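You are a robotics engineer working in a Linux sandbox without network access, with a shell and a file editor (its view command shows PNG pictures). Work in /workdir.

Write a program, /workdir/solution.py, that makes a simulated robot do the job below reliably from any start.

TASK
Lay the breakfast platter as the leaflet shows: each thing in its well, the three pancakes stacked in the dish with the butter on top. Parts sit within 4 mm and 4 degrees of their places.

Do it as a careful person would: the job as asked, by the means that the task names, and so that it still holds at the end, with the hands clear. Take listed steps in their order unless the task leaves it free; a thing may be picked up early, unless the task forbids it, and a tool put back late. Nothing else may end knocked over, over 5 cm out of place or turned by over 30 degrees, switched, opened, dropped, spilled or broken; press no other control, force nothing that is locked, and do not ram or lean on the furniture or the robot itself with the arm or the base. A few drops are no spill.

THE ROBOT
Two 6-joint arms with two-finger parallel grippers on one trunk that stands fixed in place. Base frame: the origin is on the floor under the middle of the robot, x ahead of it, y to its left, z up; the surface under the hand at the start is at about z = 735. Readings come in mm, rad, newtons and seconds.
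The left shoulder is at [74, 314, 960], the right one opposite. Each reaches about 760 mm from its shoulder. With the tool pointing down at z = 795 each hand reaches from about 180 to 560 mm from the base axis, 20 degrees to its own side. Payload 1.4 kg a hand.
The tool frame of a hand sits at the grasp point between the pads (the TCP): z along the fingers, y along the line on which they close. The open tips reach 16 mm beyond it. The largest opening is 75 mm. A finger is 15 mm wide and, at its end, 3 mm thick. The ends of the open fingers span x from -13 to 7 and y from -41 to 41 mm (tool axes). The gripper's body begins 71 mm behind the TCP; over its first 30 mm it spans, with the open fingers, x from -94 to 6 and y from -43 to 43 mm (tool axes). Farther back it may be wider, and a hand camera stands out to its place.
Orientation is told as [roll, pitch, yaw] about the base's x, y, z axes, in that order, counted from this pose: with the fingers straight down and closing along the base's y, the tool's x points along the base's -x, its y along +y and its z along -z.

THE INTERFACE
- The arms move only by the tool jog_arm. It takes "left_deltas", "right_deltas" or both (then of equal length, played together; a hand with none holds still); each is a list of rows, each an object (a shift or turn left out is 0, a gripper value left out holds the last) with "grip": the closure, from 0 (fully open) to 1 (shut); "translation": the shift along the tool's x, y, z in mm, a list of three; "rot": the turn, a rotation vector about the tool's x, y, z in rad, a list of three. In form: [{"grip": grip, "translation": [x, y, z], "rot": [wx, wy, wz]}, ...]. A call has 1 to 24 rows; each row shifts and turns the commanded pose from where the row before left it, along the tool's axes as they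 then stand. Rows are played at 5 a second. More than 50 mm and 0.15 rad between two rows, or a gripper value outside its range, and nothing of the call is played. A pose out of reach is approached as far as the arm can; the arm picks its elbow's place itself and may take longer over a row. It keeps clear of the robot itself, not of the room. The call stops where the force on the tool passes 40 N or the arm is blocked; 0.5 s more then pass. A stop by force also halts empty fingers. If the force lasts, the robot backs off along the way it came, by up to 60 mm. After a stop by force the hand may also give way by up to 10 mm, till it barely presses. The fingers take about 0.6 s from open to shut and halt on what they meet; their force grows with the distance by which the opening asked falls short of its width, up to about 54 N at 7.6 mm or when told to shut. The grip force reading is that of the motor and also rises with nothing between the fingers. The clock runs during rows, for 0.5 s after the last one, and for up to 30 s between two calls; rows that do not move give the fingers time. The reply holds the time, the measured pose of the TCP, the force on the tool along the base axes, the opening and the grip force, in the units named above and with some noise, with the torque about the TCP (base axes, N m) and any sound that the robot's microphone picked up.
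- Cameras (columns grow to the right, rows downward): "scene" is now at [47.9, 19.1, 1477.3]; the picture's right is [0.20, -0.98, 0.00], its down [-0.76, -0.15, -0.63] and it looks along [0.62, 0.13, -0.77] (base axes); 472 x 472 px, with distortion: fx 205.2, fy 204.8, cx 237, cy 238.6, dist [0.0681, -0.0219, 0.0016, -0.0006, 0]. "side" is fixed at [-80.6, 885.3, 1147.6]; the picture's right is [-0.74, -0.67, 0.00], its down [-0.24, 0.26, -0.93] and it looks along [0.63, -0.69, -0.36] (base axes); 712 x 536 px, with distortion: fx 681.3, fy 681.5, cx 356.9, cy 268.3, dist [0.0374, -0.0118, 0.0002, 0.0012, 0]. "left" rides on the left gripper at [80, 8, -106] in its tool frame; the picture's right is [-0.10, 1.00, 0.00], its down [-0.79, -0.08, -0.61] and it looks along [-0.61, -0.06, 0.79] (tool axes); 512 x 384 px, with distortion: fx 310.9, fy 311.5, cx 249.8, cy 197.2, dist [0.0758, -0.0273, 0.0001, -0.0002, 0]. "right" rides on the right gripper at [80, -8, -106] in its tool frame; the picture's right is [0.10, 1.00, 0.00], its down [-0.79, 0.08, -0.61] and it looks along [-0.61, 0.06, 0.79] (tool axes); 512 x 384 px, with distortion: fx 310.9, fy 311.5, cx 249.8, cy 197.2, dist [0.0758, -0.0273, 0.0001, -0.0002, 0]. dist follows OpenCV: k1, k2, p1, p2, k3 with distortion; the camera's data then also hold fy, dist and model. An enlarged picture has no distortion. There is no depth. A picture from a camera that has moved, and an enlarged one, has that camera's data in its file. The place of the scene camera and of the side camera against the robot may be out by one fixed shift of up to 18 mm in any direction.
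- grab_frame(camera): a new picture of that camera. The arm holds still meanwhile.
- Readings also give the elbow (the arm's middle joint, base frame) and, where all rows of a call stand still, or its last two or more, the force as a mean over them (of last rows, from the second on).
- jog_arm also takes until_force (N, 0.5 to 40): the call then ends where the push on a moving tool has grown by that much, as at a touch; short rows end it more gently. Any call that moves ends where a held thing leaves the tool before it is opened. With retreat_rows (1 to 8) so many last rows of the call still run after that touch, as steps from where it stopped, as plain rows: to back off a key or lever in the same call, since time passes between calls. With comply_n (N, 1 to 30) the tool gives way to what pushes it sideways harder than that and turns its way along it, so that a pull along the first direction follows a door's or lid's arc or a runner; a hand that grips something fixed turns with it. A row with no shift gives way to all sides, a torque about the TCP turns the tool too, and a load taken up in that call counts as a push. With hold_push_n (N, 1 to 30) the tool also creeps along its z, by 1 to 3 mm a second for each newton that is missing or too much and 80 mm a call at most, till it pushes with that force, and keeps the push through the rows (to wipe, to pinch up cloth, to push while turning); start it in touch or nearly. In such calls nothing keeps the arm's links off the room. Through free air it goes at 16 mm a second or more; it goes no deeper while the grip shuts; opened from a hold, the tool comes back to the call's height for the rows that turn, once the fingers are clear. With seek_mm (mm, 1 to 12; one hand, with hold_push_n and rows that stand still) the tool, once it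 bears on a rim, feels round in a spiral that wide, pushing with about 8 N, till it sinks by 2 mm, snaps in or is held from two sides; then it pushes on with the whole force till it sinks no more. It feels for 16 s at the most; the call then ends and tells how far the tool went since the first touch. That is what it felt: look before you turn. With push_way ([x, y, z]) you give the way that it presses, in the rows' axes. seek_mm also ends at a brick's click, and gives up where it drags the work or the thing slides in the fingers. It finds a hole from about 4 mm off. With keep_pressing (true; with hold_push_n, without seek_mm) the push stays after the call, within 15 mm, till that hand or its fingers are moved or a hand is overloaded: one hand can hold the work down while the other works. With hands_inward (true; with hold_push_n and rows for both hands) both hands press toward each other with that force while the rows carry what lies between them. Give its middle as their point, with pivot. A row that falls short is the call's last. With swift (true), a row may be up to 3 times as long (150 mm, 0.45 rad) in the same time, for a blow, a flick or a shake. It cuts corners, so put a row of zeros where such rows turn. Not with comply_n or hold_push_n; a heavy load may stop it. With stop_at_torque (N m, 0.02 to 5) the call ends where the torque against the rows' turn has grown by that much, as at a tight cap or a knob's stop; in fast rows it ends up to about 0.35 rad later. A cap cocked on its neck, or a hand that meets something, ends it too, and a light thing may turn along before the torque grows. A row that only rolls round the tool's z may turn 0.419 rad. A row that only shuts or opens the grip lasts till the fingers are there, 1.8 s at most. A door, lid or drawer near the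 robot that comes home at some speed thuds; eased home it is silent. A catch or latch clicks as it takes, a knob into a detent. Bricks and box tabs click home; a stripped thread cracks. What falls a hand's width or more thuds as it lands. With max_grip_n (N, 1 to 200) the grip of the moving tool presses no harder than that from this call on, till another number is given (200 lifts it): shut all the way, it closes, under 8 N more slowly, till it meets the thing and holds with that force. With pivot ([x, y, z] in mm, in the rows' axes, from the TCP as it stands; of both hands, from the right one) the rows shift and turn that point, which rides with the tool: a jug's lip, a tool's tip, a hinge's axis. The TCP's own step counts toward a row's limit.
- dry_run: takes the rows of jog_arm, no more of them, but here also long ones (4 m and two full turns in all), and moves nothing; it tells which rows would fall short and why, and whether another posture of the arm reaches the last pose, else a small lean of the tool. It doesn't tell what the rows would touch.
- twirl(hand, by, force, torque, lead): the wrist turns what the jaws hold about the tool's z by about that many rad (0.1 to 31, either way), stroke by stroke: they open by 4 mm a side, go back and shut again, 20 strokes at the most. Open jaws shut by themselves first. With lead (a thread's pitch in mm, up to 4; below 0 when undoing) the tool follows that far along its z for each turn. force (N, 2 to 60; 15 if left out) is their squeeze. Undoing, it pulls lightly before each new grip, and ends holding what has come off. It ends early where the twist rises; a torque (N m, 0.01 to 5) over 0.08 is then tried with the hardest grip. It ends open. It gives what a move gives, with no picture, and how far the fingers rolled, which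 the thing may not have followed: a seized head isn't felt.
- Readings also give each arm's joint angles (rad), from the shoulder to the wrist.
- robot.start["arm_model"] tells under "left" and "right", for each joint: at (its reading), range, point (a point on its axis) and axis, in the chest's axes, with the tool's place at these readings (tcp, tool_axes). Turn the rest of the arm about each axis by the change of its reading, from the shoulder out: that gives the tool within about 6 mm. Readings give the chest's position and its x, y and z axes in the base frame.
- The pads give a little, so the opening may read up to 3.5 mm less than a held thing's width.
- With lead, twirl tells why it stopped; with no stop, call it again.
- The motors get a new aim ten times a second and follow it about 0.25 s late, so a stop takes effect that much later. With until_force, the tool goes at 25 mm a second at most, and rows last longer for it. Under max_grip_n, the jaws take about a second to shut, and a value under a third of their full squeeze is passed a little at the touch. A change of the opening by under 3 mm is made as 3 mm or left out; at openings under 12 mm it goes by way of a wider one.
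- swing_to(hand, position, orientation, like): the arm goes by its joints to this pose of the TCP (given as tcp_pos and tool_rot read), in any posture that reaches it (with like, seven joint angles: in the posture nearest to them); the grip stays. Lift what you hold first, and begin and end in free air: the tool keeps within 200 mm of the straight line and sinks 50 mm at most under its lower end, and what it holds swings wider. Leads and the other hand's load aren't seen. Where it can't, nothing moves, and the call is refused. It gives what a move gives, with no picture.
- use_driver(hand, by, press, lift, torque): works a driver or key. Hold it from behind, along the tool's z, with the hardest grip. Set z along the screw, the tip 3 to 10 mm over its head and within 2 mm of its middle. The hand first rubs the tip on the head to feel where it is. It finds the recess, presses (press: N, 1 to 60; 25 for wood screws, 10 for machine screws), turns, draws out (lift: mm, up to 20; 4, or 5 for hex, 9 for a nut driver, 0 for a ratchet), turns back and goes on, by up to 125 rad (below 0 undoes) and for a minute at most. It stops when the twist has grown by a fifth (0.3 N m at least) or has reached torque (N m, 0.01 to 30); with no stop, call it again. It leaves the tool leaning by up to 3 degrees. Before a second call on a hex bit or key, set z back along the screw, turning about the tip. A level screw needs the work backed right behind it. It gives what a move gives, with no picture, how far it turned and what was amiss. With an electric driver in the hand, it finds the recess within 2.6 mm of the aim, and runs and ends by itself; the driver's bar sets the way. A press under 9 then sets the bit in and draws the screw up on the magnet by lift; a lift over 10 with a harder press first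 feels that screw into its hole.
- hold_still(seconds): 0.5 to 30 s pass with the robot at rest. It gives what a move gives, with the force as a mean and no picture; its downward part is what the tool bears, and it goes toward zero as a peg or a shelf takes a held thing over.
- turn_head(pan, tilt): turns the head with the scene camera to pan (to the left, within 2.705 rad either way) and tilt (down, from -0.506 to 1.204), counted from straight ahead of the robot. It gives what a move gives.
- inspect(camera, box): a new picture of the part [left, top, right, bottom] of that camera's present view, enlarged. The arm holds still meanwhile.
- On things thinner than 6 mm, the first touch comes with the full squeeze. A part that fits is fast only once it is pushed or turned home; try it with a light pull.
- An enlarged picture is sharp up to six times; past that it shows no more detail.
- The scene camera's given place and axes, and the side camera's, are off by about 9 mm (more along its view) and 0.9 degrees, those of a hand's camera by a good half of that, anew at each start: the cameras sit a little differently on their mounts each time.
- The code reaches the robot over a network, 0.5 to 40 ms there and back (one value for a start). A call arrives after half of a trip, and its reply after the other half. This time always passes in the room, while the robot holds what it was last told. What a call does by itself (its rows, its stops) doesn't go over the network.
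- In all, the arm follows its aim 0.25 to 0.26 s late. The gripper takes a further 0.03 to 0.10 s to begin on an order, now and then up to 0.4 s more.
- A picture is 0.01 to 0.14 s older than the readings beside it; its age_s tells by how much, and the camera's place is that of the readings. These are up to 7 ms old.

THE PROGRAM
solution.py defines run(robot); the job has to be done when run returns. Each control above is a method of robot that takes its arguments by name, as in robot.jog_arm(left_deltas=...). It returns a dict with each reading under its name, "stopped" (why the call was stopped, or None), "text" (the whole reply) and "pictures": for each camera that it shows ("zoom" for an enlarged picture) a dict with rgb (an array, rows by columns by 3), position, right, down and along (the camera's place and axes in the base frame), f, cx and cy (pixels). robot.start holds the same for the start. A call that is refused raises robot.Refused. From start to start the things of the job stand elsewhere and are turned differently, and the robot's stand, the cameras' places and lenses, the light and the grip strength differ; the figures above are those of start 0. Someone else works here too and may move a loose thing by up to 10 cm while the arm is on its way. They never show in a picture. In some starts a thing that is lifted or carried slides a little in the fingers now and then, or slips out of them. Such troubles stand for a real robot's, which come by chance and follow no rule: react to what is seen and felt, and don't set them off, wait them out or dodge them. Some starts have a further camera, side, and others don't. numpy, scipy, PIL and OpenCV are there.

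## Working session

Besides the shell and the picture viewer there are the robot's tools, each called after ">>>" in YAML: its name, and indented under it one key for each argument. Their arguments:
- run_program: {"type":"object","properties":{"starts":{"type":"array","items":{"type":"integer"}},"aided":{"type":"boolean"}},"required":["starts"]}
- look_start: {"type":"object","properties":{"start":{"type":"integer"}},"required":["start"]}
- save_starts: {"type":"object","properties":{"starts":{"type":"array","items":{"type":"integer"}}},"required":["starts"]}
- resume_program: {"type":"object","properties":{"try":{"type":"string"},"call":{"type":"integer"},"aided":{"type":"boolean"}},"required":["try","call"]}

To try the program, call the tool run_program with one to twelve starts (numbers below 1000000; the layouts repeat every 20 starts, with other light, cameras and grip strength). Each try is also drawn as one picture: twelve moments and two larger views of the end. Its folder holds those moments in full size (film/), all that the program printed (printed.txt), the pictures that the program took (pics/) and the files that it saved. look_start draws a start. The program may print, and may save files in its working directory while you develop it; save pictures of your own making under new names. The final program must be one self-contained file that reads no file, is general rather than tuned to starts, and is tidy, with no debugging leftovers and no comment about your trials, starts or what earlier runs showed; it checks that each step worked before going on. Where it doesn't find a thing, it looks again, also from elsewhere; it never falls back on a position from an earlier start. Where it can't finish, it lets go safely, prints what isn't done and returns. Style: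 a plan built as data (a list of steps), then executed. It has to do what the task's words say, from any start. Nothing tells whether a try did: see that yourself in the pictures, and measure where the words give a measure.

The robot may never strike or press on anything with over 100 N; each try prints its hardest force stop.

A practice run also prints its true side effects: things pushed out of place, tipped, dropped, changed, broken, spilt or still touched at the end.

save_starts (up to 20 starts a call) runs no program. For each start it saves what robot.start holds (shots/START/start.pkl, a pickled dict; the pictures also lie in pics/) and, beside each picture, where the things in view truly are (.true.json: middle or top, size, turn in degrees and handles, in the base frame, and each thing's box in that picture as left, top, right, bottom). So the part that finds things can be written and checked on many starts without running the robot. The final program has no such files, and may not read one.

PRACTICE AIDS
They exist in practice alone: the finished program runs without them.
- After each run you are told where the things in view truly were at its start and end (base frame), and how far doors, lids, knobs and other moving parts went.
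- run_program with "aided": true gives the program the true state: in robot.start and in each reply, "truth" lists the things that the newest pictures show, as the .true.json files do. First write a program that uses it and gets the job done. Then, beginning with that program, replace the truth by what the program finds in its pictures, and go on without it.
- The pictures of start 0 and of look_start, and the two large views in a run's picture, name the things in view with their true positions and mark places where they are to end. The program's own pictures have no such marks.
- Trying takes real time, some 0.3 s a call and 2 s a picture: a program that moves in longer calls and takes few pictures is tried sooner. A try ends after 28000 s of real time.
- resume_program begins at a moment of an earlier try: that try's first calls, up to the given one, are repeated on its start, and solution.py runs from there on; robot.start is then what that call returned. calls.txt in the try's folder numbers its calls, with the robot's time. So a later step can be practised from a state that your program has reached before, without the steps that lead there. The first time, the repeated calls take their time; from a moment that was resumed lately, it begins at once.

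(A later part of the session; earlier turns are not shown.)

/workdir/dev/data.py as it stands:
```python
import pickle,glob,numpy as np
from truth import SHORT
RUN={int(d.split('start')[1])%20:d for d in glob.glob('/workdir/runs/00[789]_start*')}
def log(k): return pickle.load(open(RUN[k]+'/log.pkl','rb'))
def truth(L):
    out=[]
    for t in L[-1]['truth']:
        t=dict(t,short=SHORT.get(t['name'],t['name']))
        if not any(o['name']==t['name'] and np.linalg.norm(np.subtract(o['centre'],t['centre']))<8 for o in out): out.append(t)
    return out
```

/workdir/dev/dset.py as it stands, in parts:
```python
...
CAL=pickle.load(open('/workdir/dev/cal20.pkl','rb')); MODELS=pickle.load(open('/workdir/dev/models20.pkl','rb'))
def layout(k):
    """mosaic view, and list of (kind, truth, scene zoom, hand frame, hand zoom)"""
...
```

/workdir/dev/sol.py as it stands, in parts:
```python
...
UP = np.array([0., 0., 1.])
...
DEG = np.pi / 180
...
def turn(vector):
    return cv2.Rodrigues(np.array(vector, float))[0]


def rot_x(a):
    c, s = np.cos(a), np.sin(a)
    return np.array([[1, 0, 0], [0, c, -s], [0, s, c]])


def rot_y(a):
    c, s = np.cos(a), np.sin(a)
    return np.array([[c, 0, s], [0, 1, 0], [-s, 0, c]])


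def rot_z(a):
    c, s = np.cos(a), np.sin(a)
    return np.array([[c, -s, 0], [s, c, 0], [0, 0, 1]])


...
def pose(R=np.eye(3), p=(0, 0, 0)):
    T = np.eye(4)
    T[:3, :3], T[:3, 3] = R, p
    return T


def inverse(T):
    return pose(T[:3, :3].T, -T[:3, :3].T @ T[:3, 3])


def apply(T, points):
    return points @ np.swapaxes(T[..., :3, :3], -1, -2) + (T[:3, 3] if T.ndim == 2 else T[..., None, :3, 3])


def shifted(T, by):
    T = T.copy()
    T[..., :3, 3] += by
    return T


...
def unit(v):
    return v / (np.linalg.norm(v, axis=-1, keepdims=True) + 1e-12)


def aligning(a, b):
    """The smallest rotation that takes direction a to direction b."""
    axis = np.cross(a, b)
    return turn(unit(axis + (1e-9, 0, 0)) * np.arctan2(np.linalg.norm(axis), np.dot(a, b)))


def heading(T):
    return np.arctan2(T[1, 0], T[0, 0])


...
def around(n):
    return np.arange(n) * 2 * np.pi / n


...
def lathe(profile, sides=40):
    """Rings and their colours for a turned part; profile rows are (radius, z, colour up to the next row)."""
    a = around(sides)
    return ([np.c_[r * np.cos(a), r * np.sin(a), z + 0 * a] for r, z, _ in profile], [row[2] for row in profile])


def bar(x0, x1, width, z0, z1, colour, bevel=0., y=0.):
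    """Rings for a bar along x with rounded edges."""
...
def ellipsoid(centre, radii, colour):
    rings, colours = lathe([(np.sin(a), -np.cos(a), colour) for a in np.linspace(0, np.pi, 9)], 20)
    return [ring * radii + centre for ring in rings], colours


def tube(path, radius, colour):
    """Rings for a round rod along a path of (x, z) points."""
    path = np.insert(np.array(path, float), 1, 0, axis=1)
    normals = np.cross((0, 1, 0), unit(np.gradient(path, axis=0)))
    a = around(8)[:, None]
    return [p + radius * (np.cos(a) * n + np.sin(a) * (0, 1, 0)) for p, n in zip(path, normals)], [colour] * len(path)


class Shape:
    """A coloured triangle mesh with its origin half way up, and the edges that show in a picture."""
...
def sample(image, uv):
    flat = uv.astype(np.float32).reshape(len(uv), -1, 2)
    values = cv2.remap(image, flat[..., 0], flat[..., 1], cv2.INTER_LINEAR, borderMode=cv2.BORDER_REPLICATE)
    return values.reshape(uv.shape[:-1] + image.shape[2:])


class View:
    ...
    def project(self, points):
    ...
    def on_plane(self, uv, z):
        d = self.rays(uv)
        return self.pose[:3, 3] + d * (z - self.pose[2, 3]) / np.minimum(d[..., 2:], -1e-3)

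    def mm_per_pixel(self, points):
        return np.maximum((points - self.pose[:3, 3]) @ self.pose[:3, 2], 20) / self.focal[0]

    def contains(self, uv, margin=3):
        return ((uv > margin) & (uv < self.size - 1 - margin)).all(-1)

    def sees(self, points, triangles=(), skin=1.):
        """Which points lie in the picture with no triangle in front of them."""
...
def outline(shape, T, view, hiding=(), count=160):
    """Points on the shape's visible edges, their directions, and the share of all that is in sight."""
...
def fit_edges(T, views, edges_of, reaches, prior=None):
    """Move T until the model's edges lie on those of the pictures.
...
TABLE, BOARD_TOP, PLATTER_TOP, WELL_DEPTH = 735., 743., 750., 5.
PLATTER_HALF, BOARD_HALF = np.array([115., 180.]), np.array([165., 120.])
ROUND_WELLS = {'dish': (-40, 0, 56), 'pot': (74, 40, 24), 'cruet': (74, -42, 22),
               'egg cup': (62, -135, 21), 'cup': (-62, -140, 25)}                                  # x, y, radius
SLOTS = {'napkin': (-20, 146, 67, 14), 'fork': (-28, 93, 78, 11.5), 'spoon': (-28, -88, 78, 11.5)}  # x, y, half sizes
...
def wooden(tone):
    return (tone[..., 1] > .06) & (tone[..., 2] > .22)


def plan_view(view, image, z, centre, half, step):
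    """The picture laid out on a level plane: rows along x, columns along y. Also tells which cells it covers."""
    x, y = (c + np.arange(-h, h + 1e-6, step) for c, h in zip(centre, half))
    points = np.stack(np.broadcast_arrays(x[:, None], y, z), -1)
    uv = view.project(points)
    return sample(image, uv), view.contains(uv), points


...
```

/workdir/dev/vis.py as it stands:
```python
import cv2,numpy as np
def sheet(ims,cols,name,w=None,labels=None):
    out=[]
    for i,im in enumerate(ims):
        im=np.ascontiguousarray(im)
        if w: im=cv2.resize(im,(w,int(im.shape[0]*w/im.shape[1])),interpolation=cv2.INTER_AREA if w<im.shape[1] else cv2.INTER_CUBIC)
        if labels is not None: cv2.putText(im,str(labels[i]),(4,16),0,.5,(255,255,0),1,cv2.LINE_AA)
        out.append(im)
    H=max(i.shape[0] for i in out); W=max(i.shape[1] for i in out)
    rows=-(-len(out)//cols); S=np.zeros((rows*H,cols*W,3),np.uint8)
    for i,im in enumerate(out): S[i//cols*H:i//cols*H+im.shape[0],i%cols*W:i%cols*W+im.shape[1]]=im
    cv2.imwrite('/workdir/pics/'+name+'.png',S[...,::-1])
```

View /workdir/pics/prof.png

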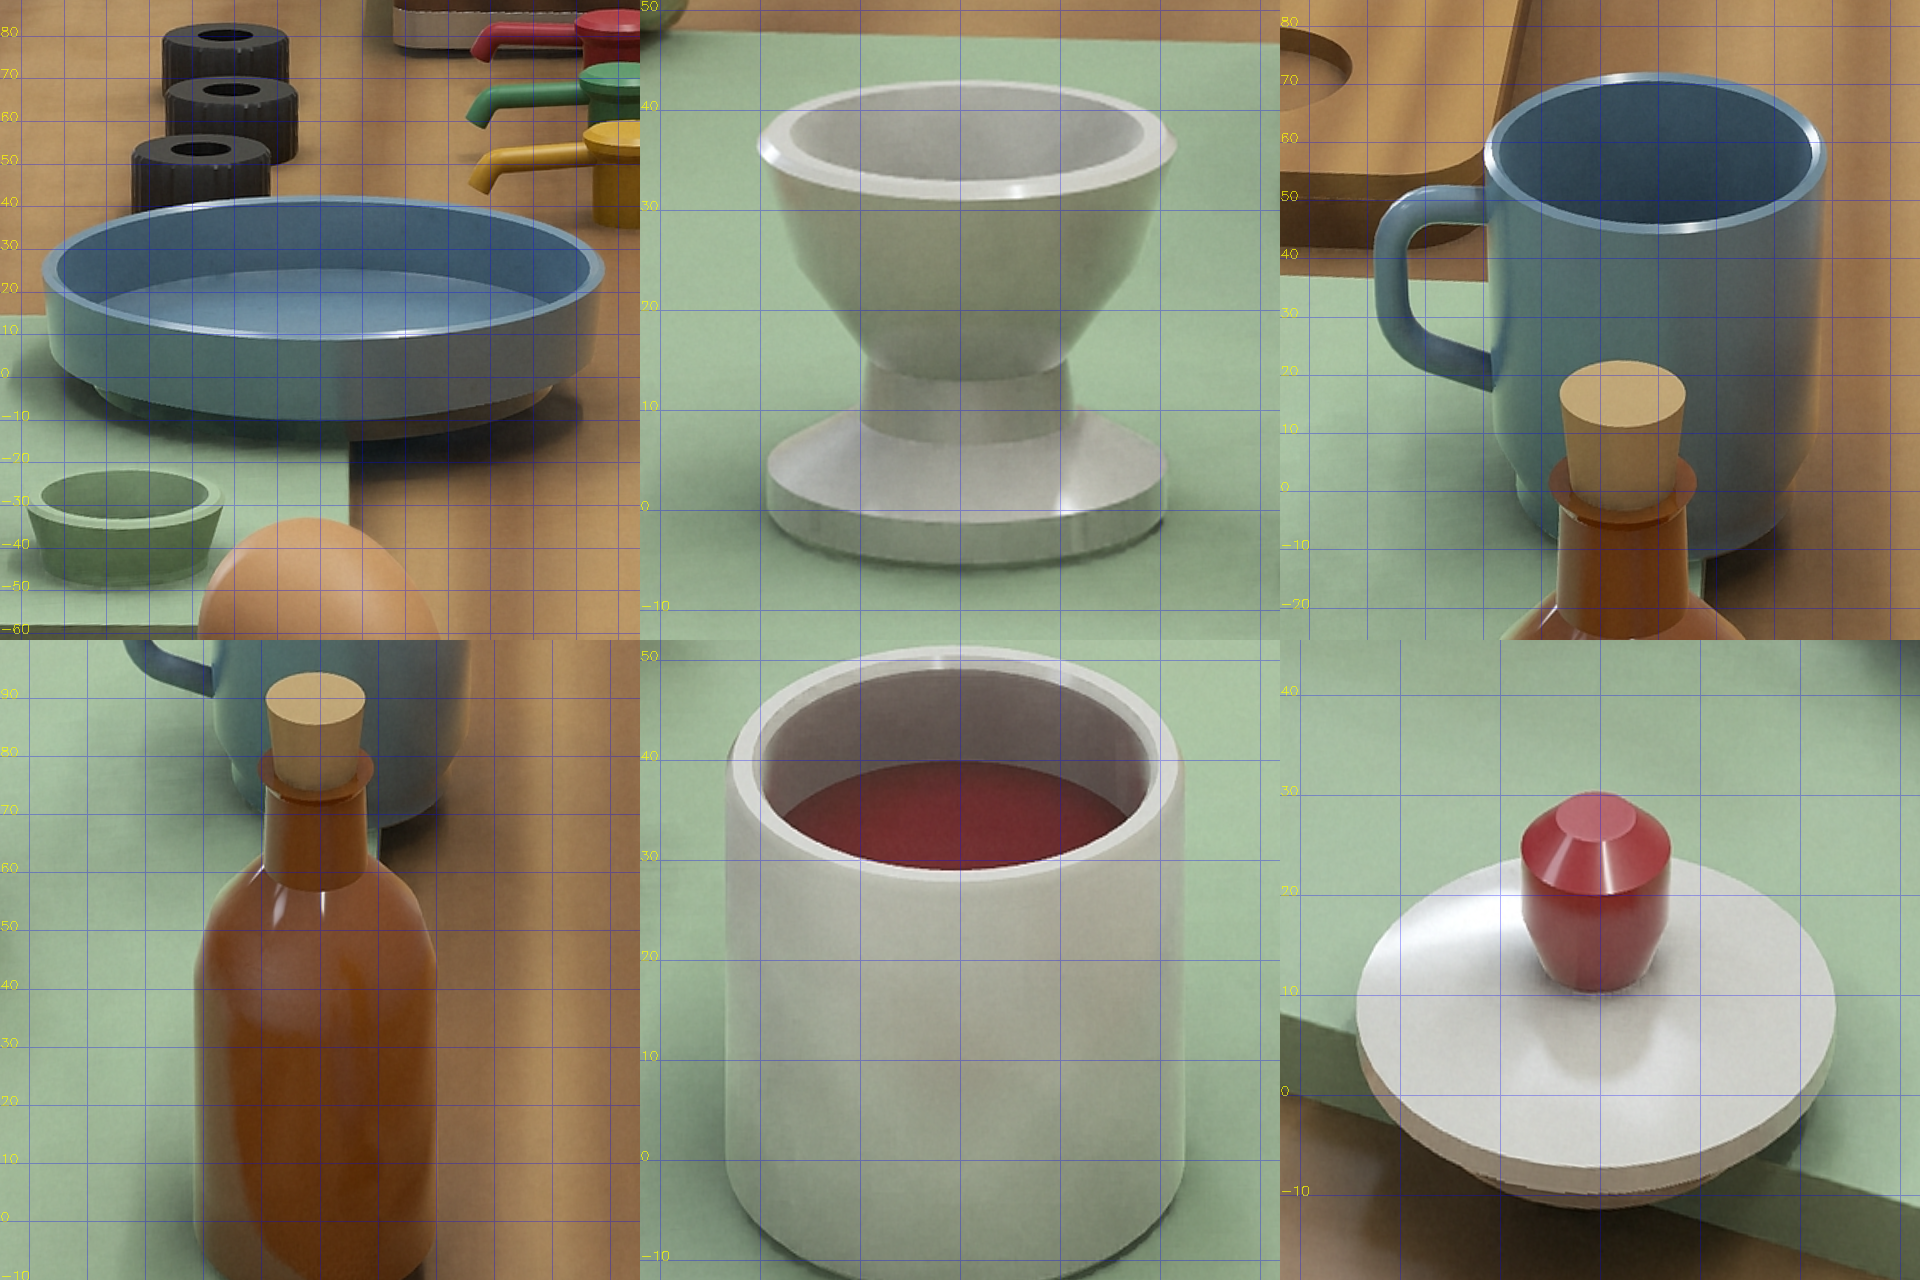

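```bash
cd /workdir/dev/src; cat > c_parts.py <<'E'

PROFILES = {
    'dish': [(0, 0, 'blue'), (54, 0, 'blue'), (54, 4, 'blue'), (64, 7.5, 'blue'), (66, 26, 'blue'), (65, 27, 'blue'), (62.5, 27, 'blue'), (61, 8.5, 'blue'), (0, 8.5, '')],
    'pancake': [(0, 0, 'crust'), (25, 0, 'crumb'), (27, 2.5, 'crumb'), (27.5, 7, 'crumb'), (27.5, 17, 'crumb'), (27, 21.5, 'crumb'), (25, 24, 'crust'), (0, 24, '')],
    'egg cup': [(0, 0, 'white'), (20, 0, 'white'), (20, 4.5, 'white'), (10.5, 10, 'white'), (10, 15.5, 'white'), (17, 25, 'white'), (21, 36.5, 'white'), (20, 38, 'white'), (17.8, 38, 'white'), (13, 24, 'white'), (0, 20, '')],
    'egg': [(21.5 * np.sin(a) * (1 + .12 * np.cos(a)), 27 - 27 * np.cos(a), 'shell') for a in np.linspace(0, np.pi, 19)],
    'cup': [(0, 0, 'blue'), (24, 0, 'blue'), (24, 4, 'blue'), (27.5, 9, 'blue'), (29.5, 58, 'blue'), (28.7, 59, 'blue'), (26.7, 59, 'blue'), (25, 9, 'blue'), (0, 9, '')],
    'cruet': [(0, 0, 'amber'), (20, 0, 'amber'), (21, 1, 'amber'), (21, 44, 'amber'), (18, 53, 'amber'), (14, 58, 'amber'), (9, 62, 'amber'), (8.5, 76, 'amber'), (10, 77.5, 'amber'), (7.3, 78, 'cork'), (8.5, 90, 'cork'), (0, 90, '')],
    'pot': [(0, 0, 'white'), (22, 0, 'white'), (23, 1, 'white'), (23, 39.5, 'white'), (19.5, 40, 'white'), (19.5, 30, 'jam'), (0, 30, '')],
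    'lid': [(0, 0, 'white'), (18, 0, 'white'), (18, 6, 'white'), (24, 6, 'white'), (24, 9, 'white'), (5, 13.5, 'red'), (7.5, 19.5, 'red'), (7.5, 24.5, 'red'), (4, 27, 'red'), (0, 27, '')],
    'napkin': [(0, 0, 'red'), (15, 0, 'red'), (15, 56, 'band'), (16, 56.1, 'band'), (16, 73.9, 'band'), (15, 74, 'red'), (15, 130, 'red'), (0, 130, '')],
    'ring': [(0, 0, 'green'), (15, 0, 'green'), (18, 14, 'green'), (15.5, 14, 'green'), (13, 3, 'green'), (0, 3, '')],
}
CREASES = {'dish': (6,), 'pancake': (1, 6), 'egg cup': (8,), 'cup': (6,), 'pot': (4, 5), 'napkin': (3, 4), 'cruet': (9,), 'ring': (3,)}
EXTRA = {'cup': [tube([(29, 49), (38, 49), (44, 46), (46, 39), (45.5, 29), (42, 23.5), (36, 21.5), (28, 20)], 3.1, 'blue')]}
def make(name, profile=None):
    return Shape(lathe(profile or PROFILES[name]), *EXTRA.get(name, ()), creases=CREASES.get(name, ()))
SHAPES = {name: make(name) for name in PROFILES}
SHAPES['butter'] = Shape(bar(-11, 11, 22, 0, 15, 'butter', 1.2))
SHAPES['fork'] = Shape(bar(-76, 9, 18, 0, 16, 'handle', 3), bar(9, 32, 6, 6.5, 9.5, 'steel'), bar(32, 45, 20, 6.5, 9.5, 'steel'), *[bar(45, 76, 2.8, 6.5, 9.5, 'steel', y=y) for y in (-8.4, -2.8, 2.8, 8.4)])
SHAPES['spoon'] = Shape(bar(-76, 9, 18, 0, 16, 'handle', 3), bar(9, 32, 6, 6.5, 9.5, 'steel'), ellipsoid((53, 0, 8), (23, 14, 5), 'steel'))

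# Lightness, redness and yellowness against those of the platter's wood, and how much each varies.
COLOURS = {
    'wood': ((0, 0, 0), (.45, .07, .1)), 'green': ((.18, -.36, -.35), (.45, .05, .08)),
    'amber': ((-.4, .1, .14), (.35, .15, .22)), 'band': ((.22, -.22, -.34), (.35, .05, .06)),
    'blue': ((-.15, -.44, -.65), (.6, .09, .14)), 'butter': ((.04, -.2, -.04), (.45, .045, .12)),
    'cork': ((.11, -.1, -.08), (.35, .06, .08)), 'crumb': ((.06, -.2, -.13), (.35, .08, .1)),
    'crust': ((-.05, .17, .15), (.3, .07, .1)), 'handle': ((-.58, -.05, -.2), (.3, .09, .09)),
    'jam': ((-.77, .55, -.09), (.4, .18, .1)), 'red': ((-.37, .33, -.12), (.4, .15, .1)),
    'shell': ((-.02, .025, .03), (.35, .07, .09)), 'steel': ((.1, -.26, -.43), (.6, .05, .07)),
    'white': ((.28, -.25, -.41), (.35, .045, .055)),
}


def tilts(*rings):
    """Rotations that lean the z axis; each ring is (degrees, number of directions)."""
    return [turn(deg * DEG * np.array([np.cos(a), np.sin(a), 0])) for deg, n in rings for a in around(n)]


def spun(rotations, n, period=2 * np.pi):
    return [rot_z(a) @ R for a in np.arange(n) * period / n for R in rotations]


STANDING, TOPPLED = tilts((0, 1), (20, 6)), tilts((45, 8), (70, 12), (95, 14), (120, 10), (155, 6), (180, 1))
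FLAT = [np.eye(3)]
ROLLED = [rot_x(a) for a in around(4)[1:]]
# For each kind: the colour that it is sought by, its likely attitudes, and the less likely ones.
LOOKS = {
    'dish': ('blue', STANDING, tilts((180, 1), (40, 8))),
    'cup': ('blue', spun(FLAT, 18), spun([R @ rot_z(a) for R in (rot_x(.35), rot_x(np.pi / 2)) for a in around(6)], 10)),
    'napkin': ('red', spun([rot_y(np.pi / 2)], 24, np.pi), spun([rot_y(1.35)], 36) + FLAT),
    'pot': ('jam', STANDING, TOPPLED),
    'lid': ('red', STANDING, TOPPLED),
    'egg cup': ('white', STANDING, TOPPLED),
    'pancake': ('crust', STANDING, tilts((45, 8), (90, 12))),
    'butter': ('butter', spun(FLAT, 6, np.pi / 2), [T @ R for T in tilts((25, 6)) for R in spun(FLAT, 4, np.pi / 2)] + spun([rot_x(np.pi / 2)], 8, np.pi)),
    'spoon': ('handle', spun(FLAT, 48), spun(ROLLED[:1], 48)),
    'fork': ('handle', spun(FLAT, 48), spun(ROLLED[:1], 48)),
    'cruet': ('amber', STANDING + tilts((90, 24)), tilts((45, 10), (75, 18))),
    'egg': ('shell', tilts((0, 1), (45, 5), (95, 8)), tilts((135, 5), (180, 1))),
}

E
cat > g_world.py <<'E'

# ---------------------------------------------------------------- the table and what lies on it

CELL = 2.
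GRID_CENTRE, GRID_HALF = np.array([480., 0.]), np.array([420., 860.])
GRID = np.dstack(np.meshgrid(*(c + np.arange(-h, h + 1, CELL) for c, h in zip(GRID_CENTRE, GRID_HALF)), indexing='ij'))
RING_ON_BOARD = (120, -88, 7)


def cells(points):
    """Flat indices into a height map."""
    ij = np.clip(((points[..., :2] - GRID[0, 0]) / CELL + .5).astype(np.int32), 0, np.array(GRID.shape[:2], np.int32) - 1)
    return ij[..., 0] * GRID.shape[1] + ij[..., 1]


def disc(radius):
    n = int(round(radius / CELL))
    return (np.hypot(*np.mgrid[-n:n + 1, -n:n + 1]) <= n + .3).astype(np.uint8)


def grid_in(T):
    return (GRID - T[:2, 3]) @ rot_z(heading(T))[:2, :2]


def raise_to(heights, points):
    np.maximum.at(heights.reshape(-1), cells(points), points[:, 2])


def likeness(tone, colour):
    """How well tones, taken against the wood's, agree with a colour: 0 to 1."""
    mean, spread = np.array(COLOURS[colour], np.float32)
    return 1 / (1 + (((tone - mean) / spread) ** 2).sum(-1) / 6) ** 3


@dataclass(eq=False)
class Thing:
    kind: str
    pose: np.ndarray = None     # None while it is lost or in a hand
    placed: bool = False

    @property
    def shape(self):
        return SHAPES[self.kind]

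    def triangles(self):
        return apply(self.pose, self.shape.vertices)[self.shape.faces]

    def points(self):
        return apply(self.pose, np.vstack([self.shape.points, self.shape.vertices]))


class World:
    """Everything seen so far, in a frame in which the platter is level."""

    def __init__(self, platter):
        self.platter, self.boards, self.fixtures, self.things = platter, [], [], []
        self.wood = {}                                                  # the wood's tone in each camera
        self.leaflet = np.zeros(GRID.shape[:2], np.float32)             # heights
        self.clutter = np.zeros(GRID.shape[:2], bool)                   # where something unknown may stand
        self.level()

    def level(self):
        """Rebuild the height map of the table, the boards and the platter."""
        ground = np.full(GRID.shape[:2], TABLE, np.float32)
        for board in self.boards:
            ground[(np.abs(grid_in(board)) < BOARD_HALF).all(-1)] = BOARD_TOP
        local = grid_in(self.platter)
        ground[(np.abs(local) < PLATTER_HALF).all(-1)] = PLATTER_TOP
        for x, y, r in ROUND_WELLS.values():
            ground[np.linalg.norm(local - (x, y), axis=-1) < r] = PLATTER_TOP - WELL_DEPTH
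        for x, y, a, b in SLOTS.values():
            ground[(np.abs(local - (x, y)) < (a, b)).all(-1)] = PLATTER_TOP - WELL_DEPTH
        for fixture in self.fixtures:
            raise_to(ground, fixture.points())
        self.ground = ground

    def others(self, thing=None):
        return [other for other in self.things if other is not thing and other.pose is not None]

    def heights(self, without=None):
        heights = self.ground.copy()
        for other in self.others(without):
            raise_to(heights, other.points())
        return cv2.morphologyEx(heights, cv2.MORPH_CLOSE, np.ones((2, 2), np.uint8))

    def hiding(self, view, centre, radius, without=None):
        """The triangles of whatever may stand between a camera and a ball."""
        eye = view.pose[:3, 3]
        way = unit(centre - eye)
        near = [other for other in self.others(without)
                if np.linalg.norm(np.cross(other.pose[:3, 3] - eye, way)) < radius + other.shape.radius]
        return view.blockers + [other.triangles() for other in near]

    def tones(self, view, uv=None):
        return (view.tone if uv is None else sample(view.tone, uv)) - self.wood[view.camera]

    def take_wood(self, view, T):
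        spots = apply(T, np.insert(np.mgrid[-100:101:8, -165:166:8].reshape(2, -1).T, 2, 0, axis=1).astype(float))
        uv = view.project(spots)
        tone = sample(view.tone, uv)
        self.wood[view.camera] = np.median(tone[view.contains(uv) & wooden(tone)], 0)

    def find_boards(self, view):
        tone, covered, _ = plan_view(view, self.tones(view), BOARD_TOP, GRID_CENTRE, GRID_HALF, CELL)
        evidence = (likeness(tone, 'green') - likeness(tone, 'wood')) * covered
        self.boards = []
        for side in (1, -1):
            best, n = (0,), 105
            for yaw in np.arange(-12, 12.1, 1.) * DEG:
                local = np.mgrid[-n:n + 1, -n:n + 1].transpose(1, 2, 0) * CELL @ rot_z(yaw)[:2, :2]
                beyond = (np.abs(local) - BOARD_HALF).max(-1)
                template = (np.clip(-beyond, -1, 1) * (beyond < 16)).astype(np.float32)
                score = cv2.filter2D(evidence, -1, template) * (side * grid_in(self.platter)[..., 1] > 200) if yaw == 0 or True else 0
                if score.max() > best[0]:
                    best = (score.max(), pose(rot_z(yaw), (*GRID.reshape(-1, 2)[score.argmax()], BOARD_TOP)))
            if best[0] > 4000:
                self.boards.append(best[1])
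                if side > 0:
                    self.fixtures = [Thing('ring', best[1] @ pose(p=RING_ON_BOARD))]
        self.level()

    def find_leaflet(self, view):
        """The leaflet leans back from its lower edge, which is where paper begins behind the platter."""
        tone, covered, points = plan_view(view, self.tones(view), TABLE, self.platter[:2, 3] + (290, 0), (170, 340), CELL)
        paper = ((tone[..., 1] < -.16) & (tone[..., 2] < -.26) & covered).astype(np.uint8)
        paper = cv2.morphologyEx(paper, cv2.MORPH_OPEN, np.ones((2, 9), np.uint8))
        front = points[paper.argmax(0), np.arange(paper.shape[1]), :2][paper.any(0)]
        best = (60, None)
        for yaw in np.arange(-30, 30.1, .5) * DEG:
            local = front @ rot_z(yaw)[:2, :2]
            agree = np.abs(local[:, :1] - local[:, 0]) < 2.5
            row = agree[agree.sum(1).argmax()] if len(front) else agree
            if row.sum() > best[0]:
                best = (row.sum(), pose(rot_z(yaw), (*front[row].mean(0), TABLE)))
        edge = best[1] if best[1] is not None else self.platter @ pose(p=(170, 0, 0))
        local = grid_in(edge)
        within = (local[..., 0] > -2) & (np.abs(local[..., 1]) < 240)
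        self.leaflet = np.where(within, TABLE + np.minimum(8 + 1.5 * local[..., 0], 270), 0).astype(np.float32)
        self.leaflet_edge = edge

    def find_clutter(self, view):
        """Mark sharp outlines that belong to nothing known."""
        tone, covered, _ = plan_view(view, self.tones(view), TABLE, GRID_CENTRE, GRID_HALF, CELL)
        steep = np.linalg.norm(np.stack(np.gradient(tone, axis=(0, 1)), -1) * np.array([1, 2, 1.5])[:, None], axis=-2)
        odd = ((steep * (.6, 1)).max(-1) > .07) | (likeness(tone, 'wood') < .03) | ~covered
        known = (self.ground > TABLE).astype(np.uint8)
        for thing in self.others():
            known.reshape(-1)[cells(view.on_plane(view.project(thing.points()), TABLE))] = 1
        odd &= (cv2.dilate(known, disc(18)) == 0) & (GRID[..., 0] > 260) & (self.leaflet == 0)
        self.clutter = cv2.morphologyEx(odd.astype(np.uint8), cv2.MORPH_CLOSE, disc(10)) > 0

    # -- measuring things

    def resting(self, thing):
        """A prior that makes a thing touch what is under it."""
        floor = cv2.erode(self.heights(thing), disc(2)).reshape(-1)

        def prior(T):
            points = apply(T, thing.shape.points)
            gap = (points[:, 2] - floor[cells(points)]).min()
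            return np.array([[0, 0, 1 / 1.2, 0, 0, 0]]), np.array([-gap / 1.2])
        return prior

    def fit(self, thing, T, views, reaches, prior, hiding=None):
        """Fit a thing's outline; the result also has `grade`, 0 to 1, for outline and colours together."""
        shape = thing.shape
        hiding = {view: self.hiding(view, T[:3, 3], shape.radius, thing) for view in views}
        fit = fit_edges(T, views, lambda T, view: (*outline(shape, T, view, hiding[view]), None), reaches, prior)
        points, colours = apply(fit.pose, shape.points[:400]), shape.colours[shape.point_face[:400]]
        grades = []
        for view, match in zip(views, fit.match):
            seen = view.sees(points, hiding[view] + [apply(fit.pose, shape.vertices)[shape.faces]])
            tone = self.tones(view, view.project(points))
            likes = [likeness(tone[seen & (colours == c)], c) for c in set(colours)]
            weights = [min(len(like), 12) for like in likes]
            colour = sum(w * like.mean() for w, like in zip(weights, likes) if w) / max(sum(weights), 1)
            grades.append(match * min(1., colour / .5))
        fit.grade = float(np.dot(grades, fit.sight) / max(sum(fit.sight), .3))
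        return fit

    def unexplained(self, view, without=None):
        """The pixels that show the table's working area, less the things known there."""
        mask = np.zeros(view.rgb.shape[:2], np.uint8)
        edge = np.linspace(-1, 1, 30)
        rim = np.vstack([np.c_[edge, 0 * edge - 1], np.c_[0 * edge + 1, edge], np.c_[-edge, 0 * edge + 1], np.c_[0 * edge - 1, -edge]])
        small = np.dstack(np.meshgrid(*(np.arange(0, n, 4.) for n in view.size)))
        spots = view.on_plane(small, PLATTER_TOP + 5)
        local = np.abs(apply(inverse(self.platter), spots) - (35, 0, 0))
        inside = (local[..., 0] < 300) & (local[..., 1] < 640) & (self.leaflet.reshape(-1)[cells(spots)] < TABLE + 50)
        mask = cv2.resize(inside.astype(np.uint8), tuple(view.size), interpolation=cv2.INTER_NEAREST)
        for other in self.others(without):
            uv = view.project(apply(other.pose, other.shape.vertices))
            if view.contains(uv).any():
                cv2.fillConvexPoly(mask, cv2.convexHull(uv.astype(np.int32)), 0)
        return mask

    def candidates(self, thing, view, near=None, count=5):
        """Spots on the table where the picture suggests this thing."""
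        like = likeness(self.tones(view), LOOKS[thing.kind][0]) * self.unexplained(view, thing)
        z = BOARD_TOP + min(thing.shape.height / 2, 20)
        score, covered, points = plan_view(view, like, z, GRID_CENTRE, GRID_HALF, 2 * CELL)
        blur = {'dish': 28, 'lid': 4, 'butter': 6, 'fork': 8, 'spoon': 8}.get(thing.kind, 11)
        score = cv2.GaussianBlur(score * covered, (0, 0), blur / (2 * CELL))
        if near is not None:
            score *= np.linalg.norm(points[..., :2] - near[:2], axis=-1) < 160
        if thing.kind == 'egg':
            score[score < .3] = 0
            score[score > 0] *= roundness(view, points[score > 0], 23)
        peaks = np.flatnonzero((score == cv2.dilate(score, disc(8))) & (score > .2 * score.max()) & (score > .02))
        return points.reshape(-1, 3)[peaks[np.argsort(-score.reshape(-1)[peaks])[:count]]]

    def guesses(self, thing, view, spot, attitudes, count=3):
        """The poses near a spot at which the thing's colours and outline roughly agree with the picture."""
        shape, eye = thing.shape, view.pose[:3, 3]
        floor = cv2.erode(self.heights(thing), disc(6)).reshape(-1)
        frame = aligning(UP, unit(spot - eye))
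        n, distance = int(shape.radius * 1.6 + 26), np.linalg.norm(spot - eye)
        patch = spot + np.insert(np.mgrid[-n:n + 1, -n:n + 1].transpose(1, 2, 0), 2, 0, axis=-1) @ frame.T
        tone = self.tones(view, view.project(patch))
        slope_a, slope_b = np.gradient(tone * (1, 2, 1.5), axis=(0, 1))
        energy = (slope_a ** 2 + slope_b ** 2).sum(-1)
        doubled = np.dstack([(slope_a ** 2 - slope_b ** 2).sum(-1), 2 * (slope_a * slope_b).sum(-1)]) / (energy + .002)[..., None]
        doubled = cv2.GaussianBlur(doubled, (0, 0), 1.5).reshape(-1, 2)
        names = sorted(set(shape.colours))
        likes = np.array([cv2.GaussianBlur(likeness(tone, c), (0, 0), 1).ravel() for c in names])
        steps = np.mgrid[-22:23:2, -22:23:2].reshape(2, -1).T
        own, colours = shape.points[:260], shape.colours[shape.point_face[:260]]

        def to_patch(points):
            d = (points - eye) @ frame
            return d[:, :2] / d[:, 2:] * distance

        def indices(points):
            ij = np.clip(np.round(to_patch(points)).astype(int) + n + steps[:, None], 0, 2 * n)
            return ij[..., 0] * (2 * n + 1) + ij[..., 1]

        def settle(T, through):
            """T slid along a camera ray until it rests."""
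            for _ in range(2):
                points = apply(T, own)
                T = shifted(T, -through / through[2] * (points[:, 2] - floor[cells(points)]).min())
            return T

        found = []
        for R in attitudes:
            key = own[(colours == LOOKS[thing.kind][0]) & (shape.normals[shape.point_face[:260]] @ R.T @ frame[:, 2] < 0)]
            T = settle(pose(R, spot - R @ (key.mean(0) if len(key) else np.zeros(3))), frame[:, 2])
            seen = view.sees(apply(T, own), [apply(T, shape.vertices)[shape.faces]])
            points, along, _ = outline(shape, T, view, count=70)
            if seen.sum() < 10 or len(points) < 10:
                continue
            angle = 2 * np.arctan2(*(to_patch(points + along) - to_patch(points)).T[::-1])
            edge = -(doubled[indices(points)] * np.c_[np.cos(angle), np.sin(angle)]).sum(-1).mean(1)
            score = 2 * edge + likes[np.searchsorted(names, colours[seen]), indices(apply(T, own[seen]))].mean(1)
            step = frame[:, :2] @ steps[score.argmax()] * np.linalg.norm(T[:3, 3] - eye) / distance
            found.append((score.max(), settle(shifted(T, step), frame[:, 2])))
        return [T for _, T in sorted(found, key=lambda pair: -pair[0])[:count]]

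    def search(self, thing, view, near=None, thorough=False):
        """The best fit of a lost thing anywhere in a picture, or near a point; None if there is none."""
        best, prior = None, self.resting(thing)
        spots = self.candidates(thing, view, near, 8 if thorough else 5)
        for attitudes in LOOKS[thing.kind][1:]:
            for spot in spots:
                for T in self.guesses(thing, view, spot, attitudes):
                    fit = self.fit(thing, T, [view], (4, 3, 2, 1.5, 1), prior)
                    if thing.kind in RIVALS and fit.grade > .4:
                        if self.fit(Thing(RIVALS[thing.kind]), fit.pose, [view], (2, 1.5, 1), prior).grade > fit.grade:
                            continue
                    if best is None or fit.grade > best.grade:
                        best = fit
                if best and best.grade > SURE:
                    return best
            if best and best.grade > LIKELY and not thorough:
                break
        return best


RIVALS = {'fork': 'spoon', 'spoon': 'fork'}
SURE, LIKELY = .85, .7


def roundness(view, centres, radius):
    """How much of the outline of a ball at each of these centres shows in the picture."""
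    scale = 1 / np.median(view.mm_per_pixel(centres)) if len(centres) else 1
    slope_v, slope_u = np.gradient(view.tone * np.float32((1, 2, 1.5)), axis=(0, 1))
    energy = (slope_u ** 2 + slope_v ** 2).sum(-1)
    doubled = np.dstack([(slope_u ** 2 - slope_v ** 2).sum(-1), 2 * (slope_u * slope_v).sum(-1)]) / (energy + .0008 / scale ** 2)[..., None]
    doubled = cv2.GaussianBlur(doubled, (0, 0), 2 * scale)
    way = unit(centres - view.pose[:3, 3])
    first = unit(np.cross(way, (0, 1, 0)))
    a = around(24)[:, None]
    uv = view.project(centres[:, None] + radius * (np.cos(a) * first[:, None] + np.sin(a) * np.cross(way, first)[:, None]))
    out = unit(uv - uv.mean(1, keepdims=True))
    weights = np.stack([out[..., 0] ** 2 - out[..., 1] ** 2, 2 * out[..., 0] * out[..., 1]], -1)
    parts = [(sample(doubled, uv[i:i + 30000]) * weights[i:i + 30000]).sum(-1).mean(1) for i in range(0, len(uv), 30000)]
    return np.maximum(np.concatenate(parts + [[]]), 0)

E
cd ..; cat src/*.py > sol.py; cat > t7.py <<'E'
from dset import *
import sys
KINDS=['dish','cup','napkin','pot','lid','egg cup','pancake','pancake','pancake','butter','spoon','fork','cruet','egg']
for k in map(int,sys.argv[1:]):
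    M,things,L=layout(k); t0=time.time()
    W=World(CAL[k]['P']); W.take_wood(M,W.platter); W.find_boards(M); W.find_leaflet(M); t1=time.time()
    W.things=[Thing(c) for c in KINDS]; out=[]
    for th in W.things:
        t2=time.time(); f=W.search(th,M)
        if f is None: out.append(f'{th.kind}:NONE'); continue
        c=f.pose[:3,3]+(10*f.pose[:3,0] if th.kind=='cup' else 0)
        t=min([t for t in things if t['kind']==th.kind],key=lambda t:np.linalg.norm(c-t['centre']),default=None)
        e=np.linalg.norm(c-t['centre']) if t else -1; tl=np.degrees(np.arccos(np.clip(f.pose[2,2],-1,1)))
        if th.kind=='napkin': tl=abs(tl-90)
        dt=tl-t['tilt'] if t else 0
        out.append(f"{th.kind[:5]} {f.grade:.2f}"+(f" **e={e:.0f},t={dt:.0f}**" if e>3 or e<0 or abs(dt)>6 else ''))
        if f.grade>.5: th.pose=f.pose
    W.find_clutter(M)
    print(k,'%.1f %.1f'%(t1-t0,time.time()-t1),' | '.join(out),flush=True)
    pickle.dump(W,open(f'/tmp/W{k}.pkl','wb'))
E
export OMP_NUM_THREADS=1 OPENBLAS_NUM_THREADS=1; (python t7.py 0 1 2 3 4 5 6 7 8 9 > /tmp/a.txt 2>&1 & python t7.py 10 11 12 13 14 15 16 17 18 19 > /tmp/b.txt 2>&1; wait); cat /tmp/a.txt /tmp/b.txt
```

```text
0 1.1 10.8 dish 0.73 **e=5,t=169** | cup 0.69 **e=8,t=5** | napki 0.90 | pot 0.73 | lid 0.85 | egg c 0.82 **e=3,t=11** | panca 0.90 | panca 0.82 | panca 0.82 | butte 1.00 | spoon 0.28 **e=555,t=80** | fork 0.27 **e=567,t=105** | cruet 0.53 **e=154,t=-46** | egg 1.00 **e=392,t=-50**
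1 1.2 8.1 dish 0.99 | cup 0.95 | napki 0.32 **e=23,t=22** | pot 0.98 | lid 0.99 | egg c 0.94 | panca 0.89 | panca 0.88 | panca 0.84 | butte 1.00 | spoon 0.87 **e=57,t=32** | fork 0.39 **e=54,t=8** | cruet 0.43 **e=988,t=83** | egg 0.94 **e=332,t=11**
2 1.1 5.7 dish 0.79 | cup 0.72 **e=18,t=1** | napki 0.90 | pot 0.79 | lid 0.93 | egg c 0.90 | panca 0.89 | panca 0.88 | panca 0.93 | butte 1.00 | spoon 0.85 **e=1,t=12** | fork 0.92 **e=2,t=8** | cruet 0.59 **e=907,t=45** | egg 1.00 **e=359,t=-58**
3 1.1 6.9 dish 0.94 | cup 0.90 | napki 0.89 | pot 0.99 | lid 0.73 | egg c 0.65 **e=823,t=46** | panca 0.91 | panca 0.89 | panca 0.83 | butte 0.95 **e=3,t=-16** | spoon 0.91 | fork 0.73 **e=20,t=78** | cruet 0.73 | egg 1.00 **e=342,t=-49**
4 1.0 8.9 dish 0.98 | cup 0.72 | napki 0.38 **e=12,t=9** | pot 1.00 | lid 0.36 **e=94,t=101** | egg c 0.91 **e=3,t=8** | panca 0.86 | panca 0.87 | panca 0.68 | butte 1.00 | spoon 0.93 **e=1,t=7** | fork 0.20 **e=521,t=59** | cruet 0.50 **e=921,t=-45** | egg 0.97 **e=336,t=47**
5 1.0 4.2 dish 0.91 | cup 0.88 **e=19,t=1** | napki 0.91 | pot 0.98 | lid 0.84 | egg c 0.88 | panca 0.93 | panca 0.90 | panca 0.86 | butte 0.93 **e=0,t=-8** | spoon 0.94 | fork 0.83 **e=3,t=7** | cruet 0.70 | egg 0.96 **e=332,t=50**
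6 1.0 5.6 dish 0.95 | cup 0.83 **e=12,t=1** | napki 0.84 | pot 0.98 | lid 0.96 | egg c 0.95 | panca 0.90 | panca 0.93 | panca 0.91 | butte 1.00 | spoon 0.94 | fork 0.93 **e=4,t=9** | cruet 0.57 **e=255,t=86** | egg 1.00 **e=416,t=50**
7 1.0 5.1 dish 0.97 | cup 0.84 | napki 0.96 | pot 0.98 | lid 0.94 | egg c 0.90 **e=3,t=9** | panca 0.88 | panca 0.94 | panca 0.94 | butte 0.22 **e=463,t=-6** | spoon 0.95 **e=3,t=12** | fork 0.95 **e=1,t=7** | cruet 0.61 **e=174,t=30** | egg 0.96 **e=381,t=-19**
8 1.0 8.1 dish 0.78 **e=5,t=2** | cup 0.61 | napki 0.82 **e=5,t=6** | pot 0.92 | lid 0.98 | egg c 0.87 | panca 0.93 | panca 0.88 | panca 0.85 | butte 0.96 **e=2,t=-15** | spoon 0.89 **e=1,t=11** | fork 0.24 **e=280,t=104** | cruet 0.79 | egg 1.00 **e=315,t=50**
9 1.0 4.4 dish 0.72 **e=5,t=-2** | cup 0.88 | napki 0.89 | pot 1.00 | lid 0.93 **e=3,t=1** | egg c 0.81 **e=17,t=3** | panca 0.93 **e=3,t=2** | panca 0.86 **e=4,t=2** | panca 0.86 **e=3,t=4** | butte 1.00 **e=4,t=2** | spoon 0.93 | fork 0.97 **e=3,t=12** | cruet 0.50 **e=906,t=-44** | egg 0.98 **e=9,t=111**
10 1.4 10.7 dish 0.98 | cup 0.67 **e=16,t=1** | napki 0.84 | pot 1.00 | lid 0.99 | egg c 0.98 | panca 0.88 | panca 0.85 | panca 0.85 | butte 1.00 | spoon 0.88 **e=175,t=29** | fork 0.31 **e=169,t=2** | cruet 0.57 **e=170,t=3** | egg 1.00 **e=380,t=52**
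11 1.1 2.9 dish 0.92 **e=4,t=0** | cup 0.86 **e=22,t=1** | napki 0.95 **e=3,t=1** | pot 0.98 **e=4,t=0** | lid 0.85 **e=4,t=2** | egg c 0.89 | panca 0.88 **e=3,t=3** | panca 0.91 **e=3,t=3** | panca 0.93 **e=4,t=-0** | butte 0.99 **e=4,t=2** | spoon 0.90 **e=4,t=6** | fork 0.97 | cruet 0.86 **e=4,t=1** | egg 1.00 **e=439,t=50**
12 1.1 8.5 dish 0.99 | cup 0.98 | napki 0.67 | pot 1.00 | lid 0.91 | egg c 0.68 **e=237,t=127** | panca 0.93 | panca 0.86 | panca 0.85 | butte 0.98 **e=4,t=-8** | spoon 0.91 **e=58,t=27** | fork 0.38 **e=443,t=1** | cruet 0.85 | egg 1.00 **e=400,t=51**
13 1.1 6.5 dish 0.77 **e=4,t=167** | cup 0.89 | napki 0.95 | pot 0.91 | lid 0.89 | egg c 0.87 | panca 0.92 | panca 0.91 | panca 0.89 | butte 0.98 | spoon 0.89 **e=1,t=9** | fork 0.28 **e=651,t=72** | cruet 0.62 **e=428,t=74** | egg 1.00 **e=341,t=-58**
14 1.1 6.3 dish 0.99 | cup 0.90 | napki 0.79 **e=14,t=11** | pot 0.97 | lid 0.78 | egg c 0.64 **e=292,t=126** | panca 0.86 | panca 0.90 | panca 0.64 | butte 0.97 **e=3,t=10** | spoon 0.85 **e=1,t=6** | fork 0.78 **e=1,t=11** | cruet 0.87 | egg 0.99 **e=422,t=-58**
15 1.0 6.7 dish 0.64 **e=6,t=-6** | cup 0.93 | napki 0.71 | pot 0.99 | lid 0.87 | egg c 0.92 | panca 0.86 | panca 0.85 | panca 0.50 | butte 0.99 | spoon 0.86 **e=58,t=28** | fork 0.40 **e=88,t=75** | cruet 0.77 | egg 0.91 **e=337,t=20**
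16 1.0 5.8 dish 0.93 | cup 0.82 **e=18,t=1** | napki 0.25 **e=16,t=14** | pot 0.99 | lid 0.87 | egg c 0.61 **e=349,t=46** | panca 0.89 | panca 0.88 | panca 0.86 | butte 1.00 | spoon 0.97 | fork 0.94 **e=2,t=9** | cruet 0.83 | egg 0.91 **e=378,t=-33**
17 1.0 3.6 dish 0.91 | cup 0.78 **e=18,t=1** | napki 0.91 | pot 0.99 | lid 0.92 | egg c 0.90 | panca 0.89 | panca 0.90 | panca 0.94 | butte 1.00 | spoon 0.92 **e=1,t=8** | fork 0.91 **e=2,t=11** | cruet 0.79 | egg 1.00 **e=385,t=-47**
18 1.0 5.5 dish 0.97 | cup 0.78 | napki 0.62 | pot 1.00 | lid 0.92 | egg c 0.88 | panca 0.93 | panca 0.87 | panca 0.91 **e=3,t=0** | butte 1.00 | spoon 0.93 | fork 0.93 **e=2,t=14** | cruet 0.51 **e=875,t=44** | egg 1.00 **e=288,t=43**
19 1.0 4.9 dish 0.84 **e=5,t=3** | cup 0.74 | napki 0.95 | pot 0.98 | lid 0.98 **e=4,t=-0** | egg c 0.92 | panca 0.88 | panca 0.91 | panca 0.83 | butte 1.00 | spoon 0.92 **e=3,t=7** | fork 0.94 **e=4,t=13** | cruet 0.62 **e=130,t=-35** | egg 1.00 **e=419,t=50**
```

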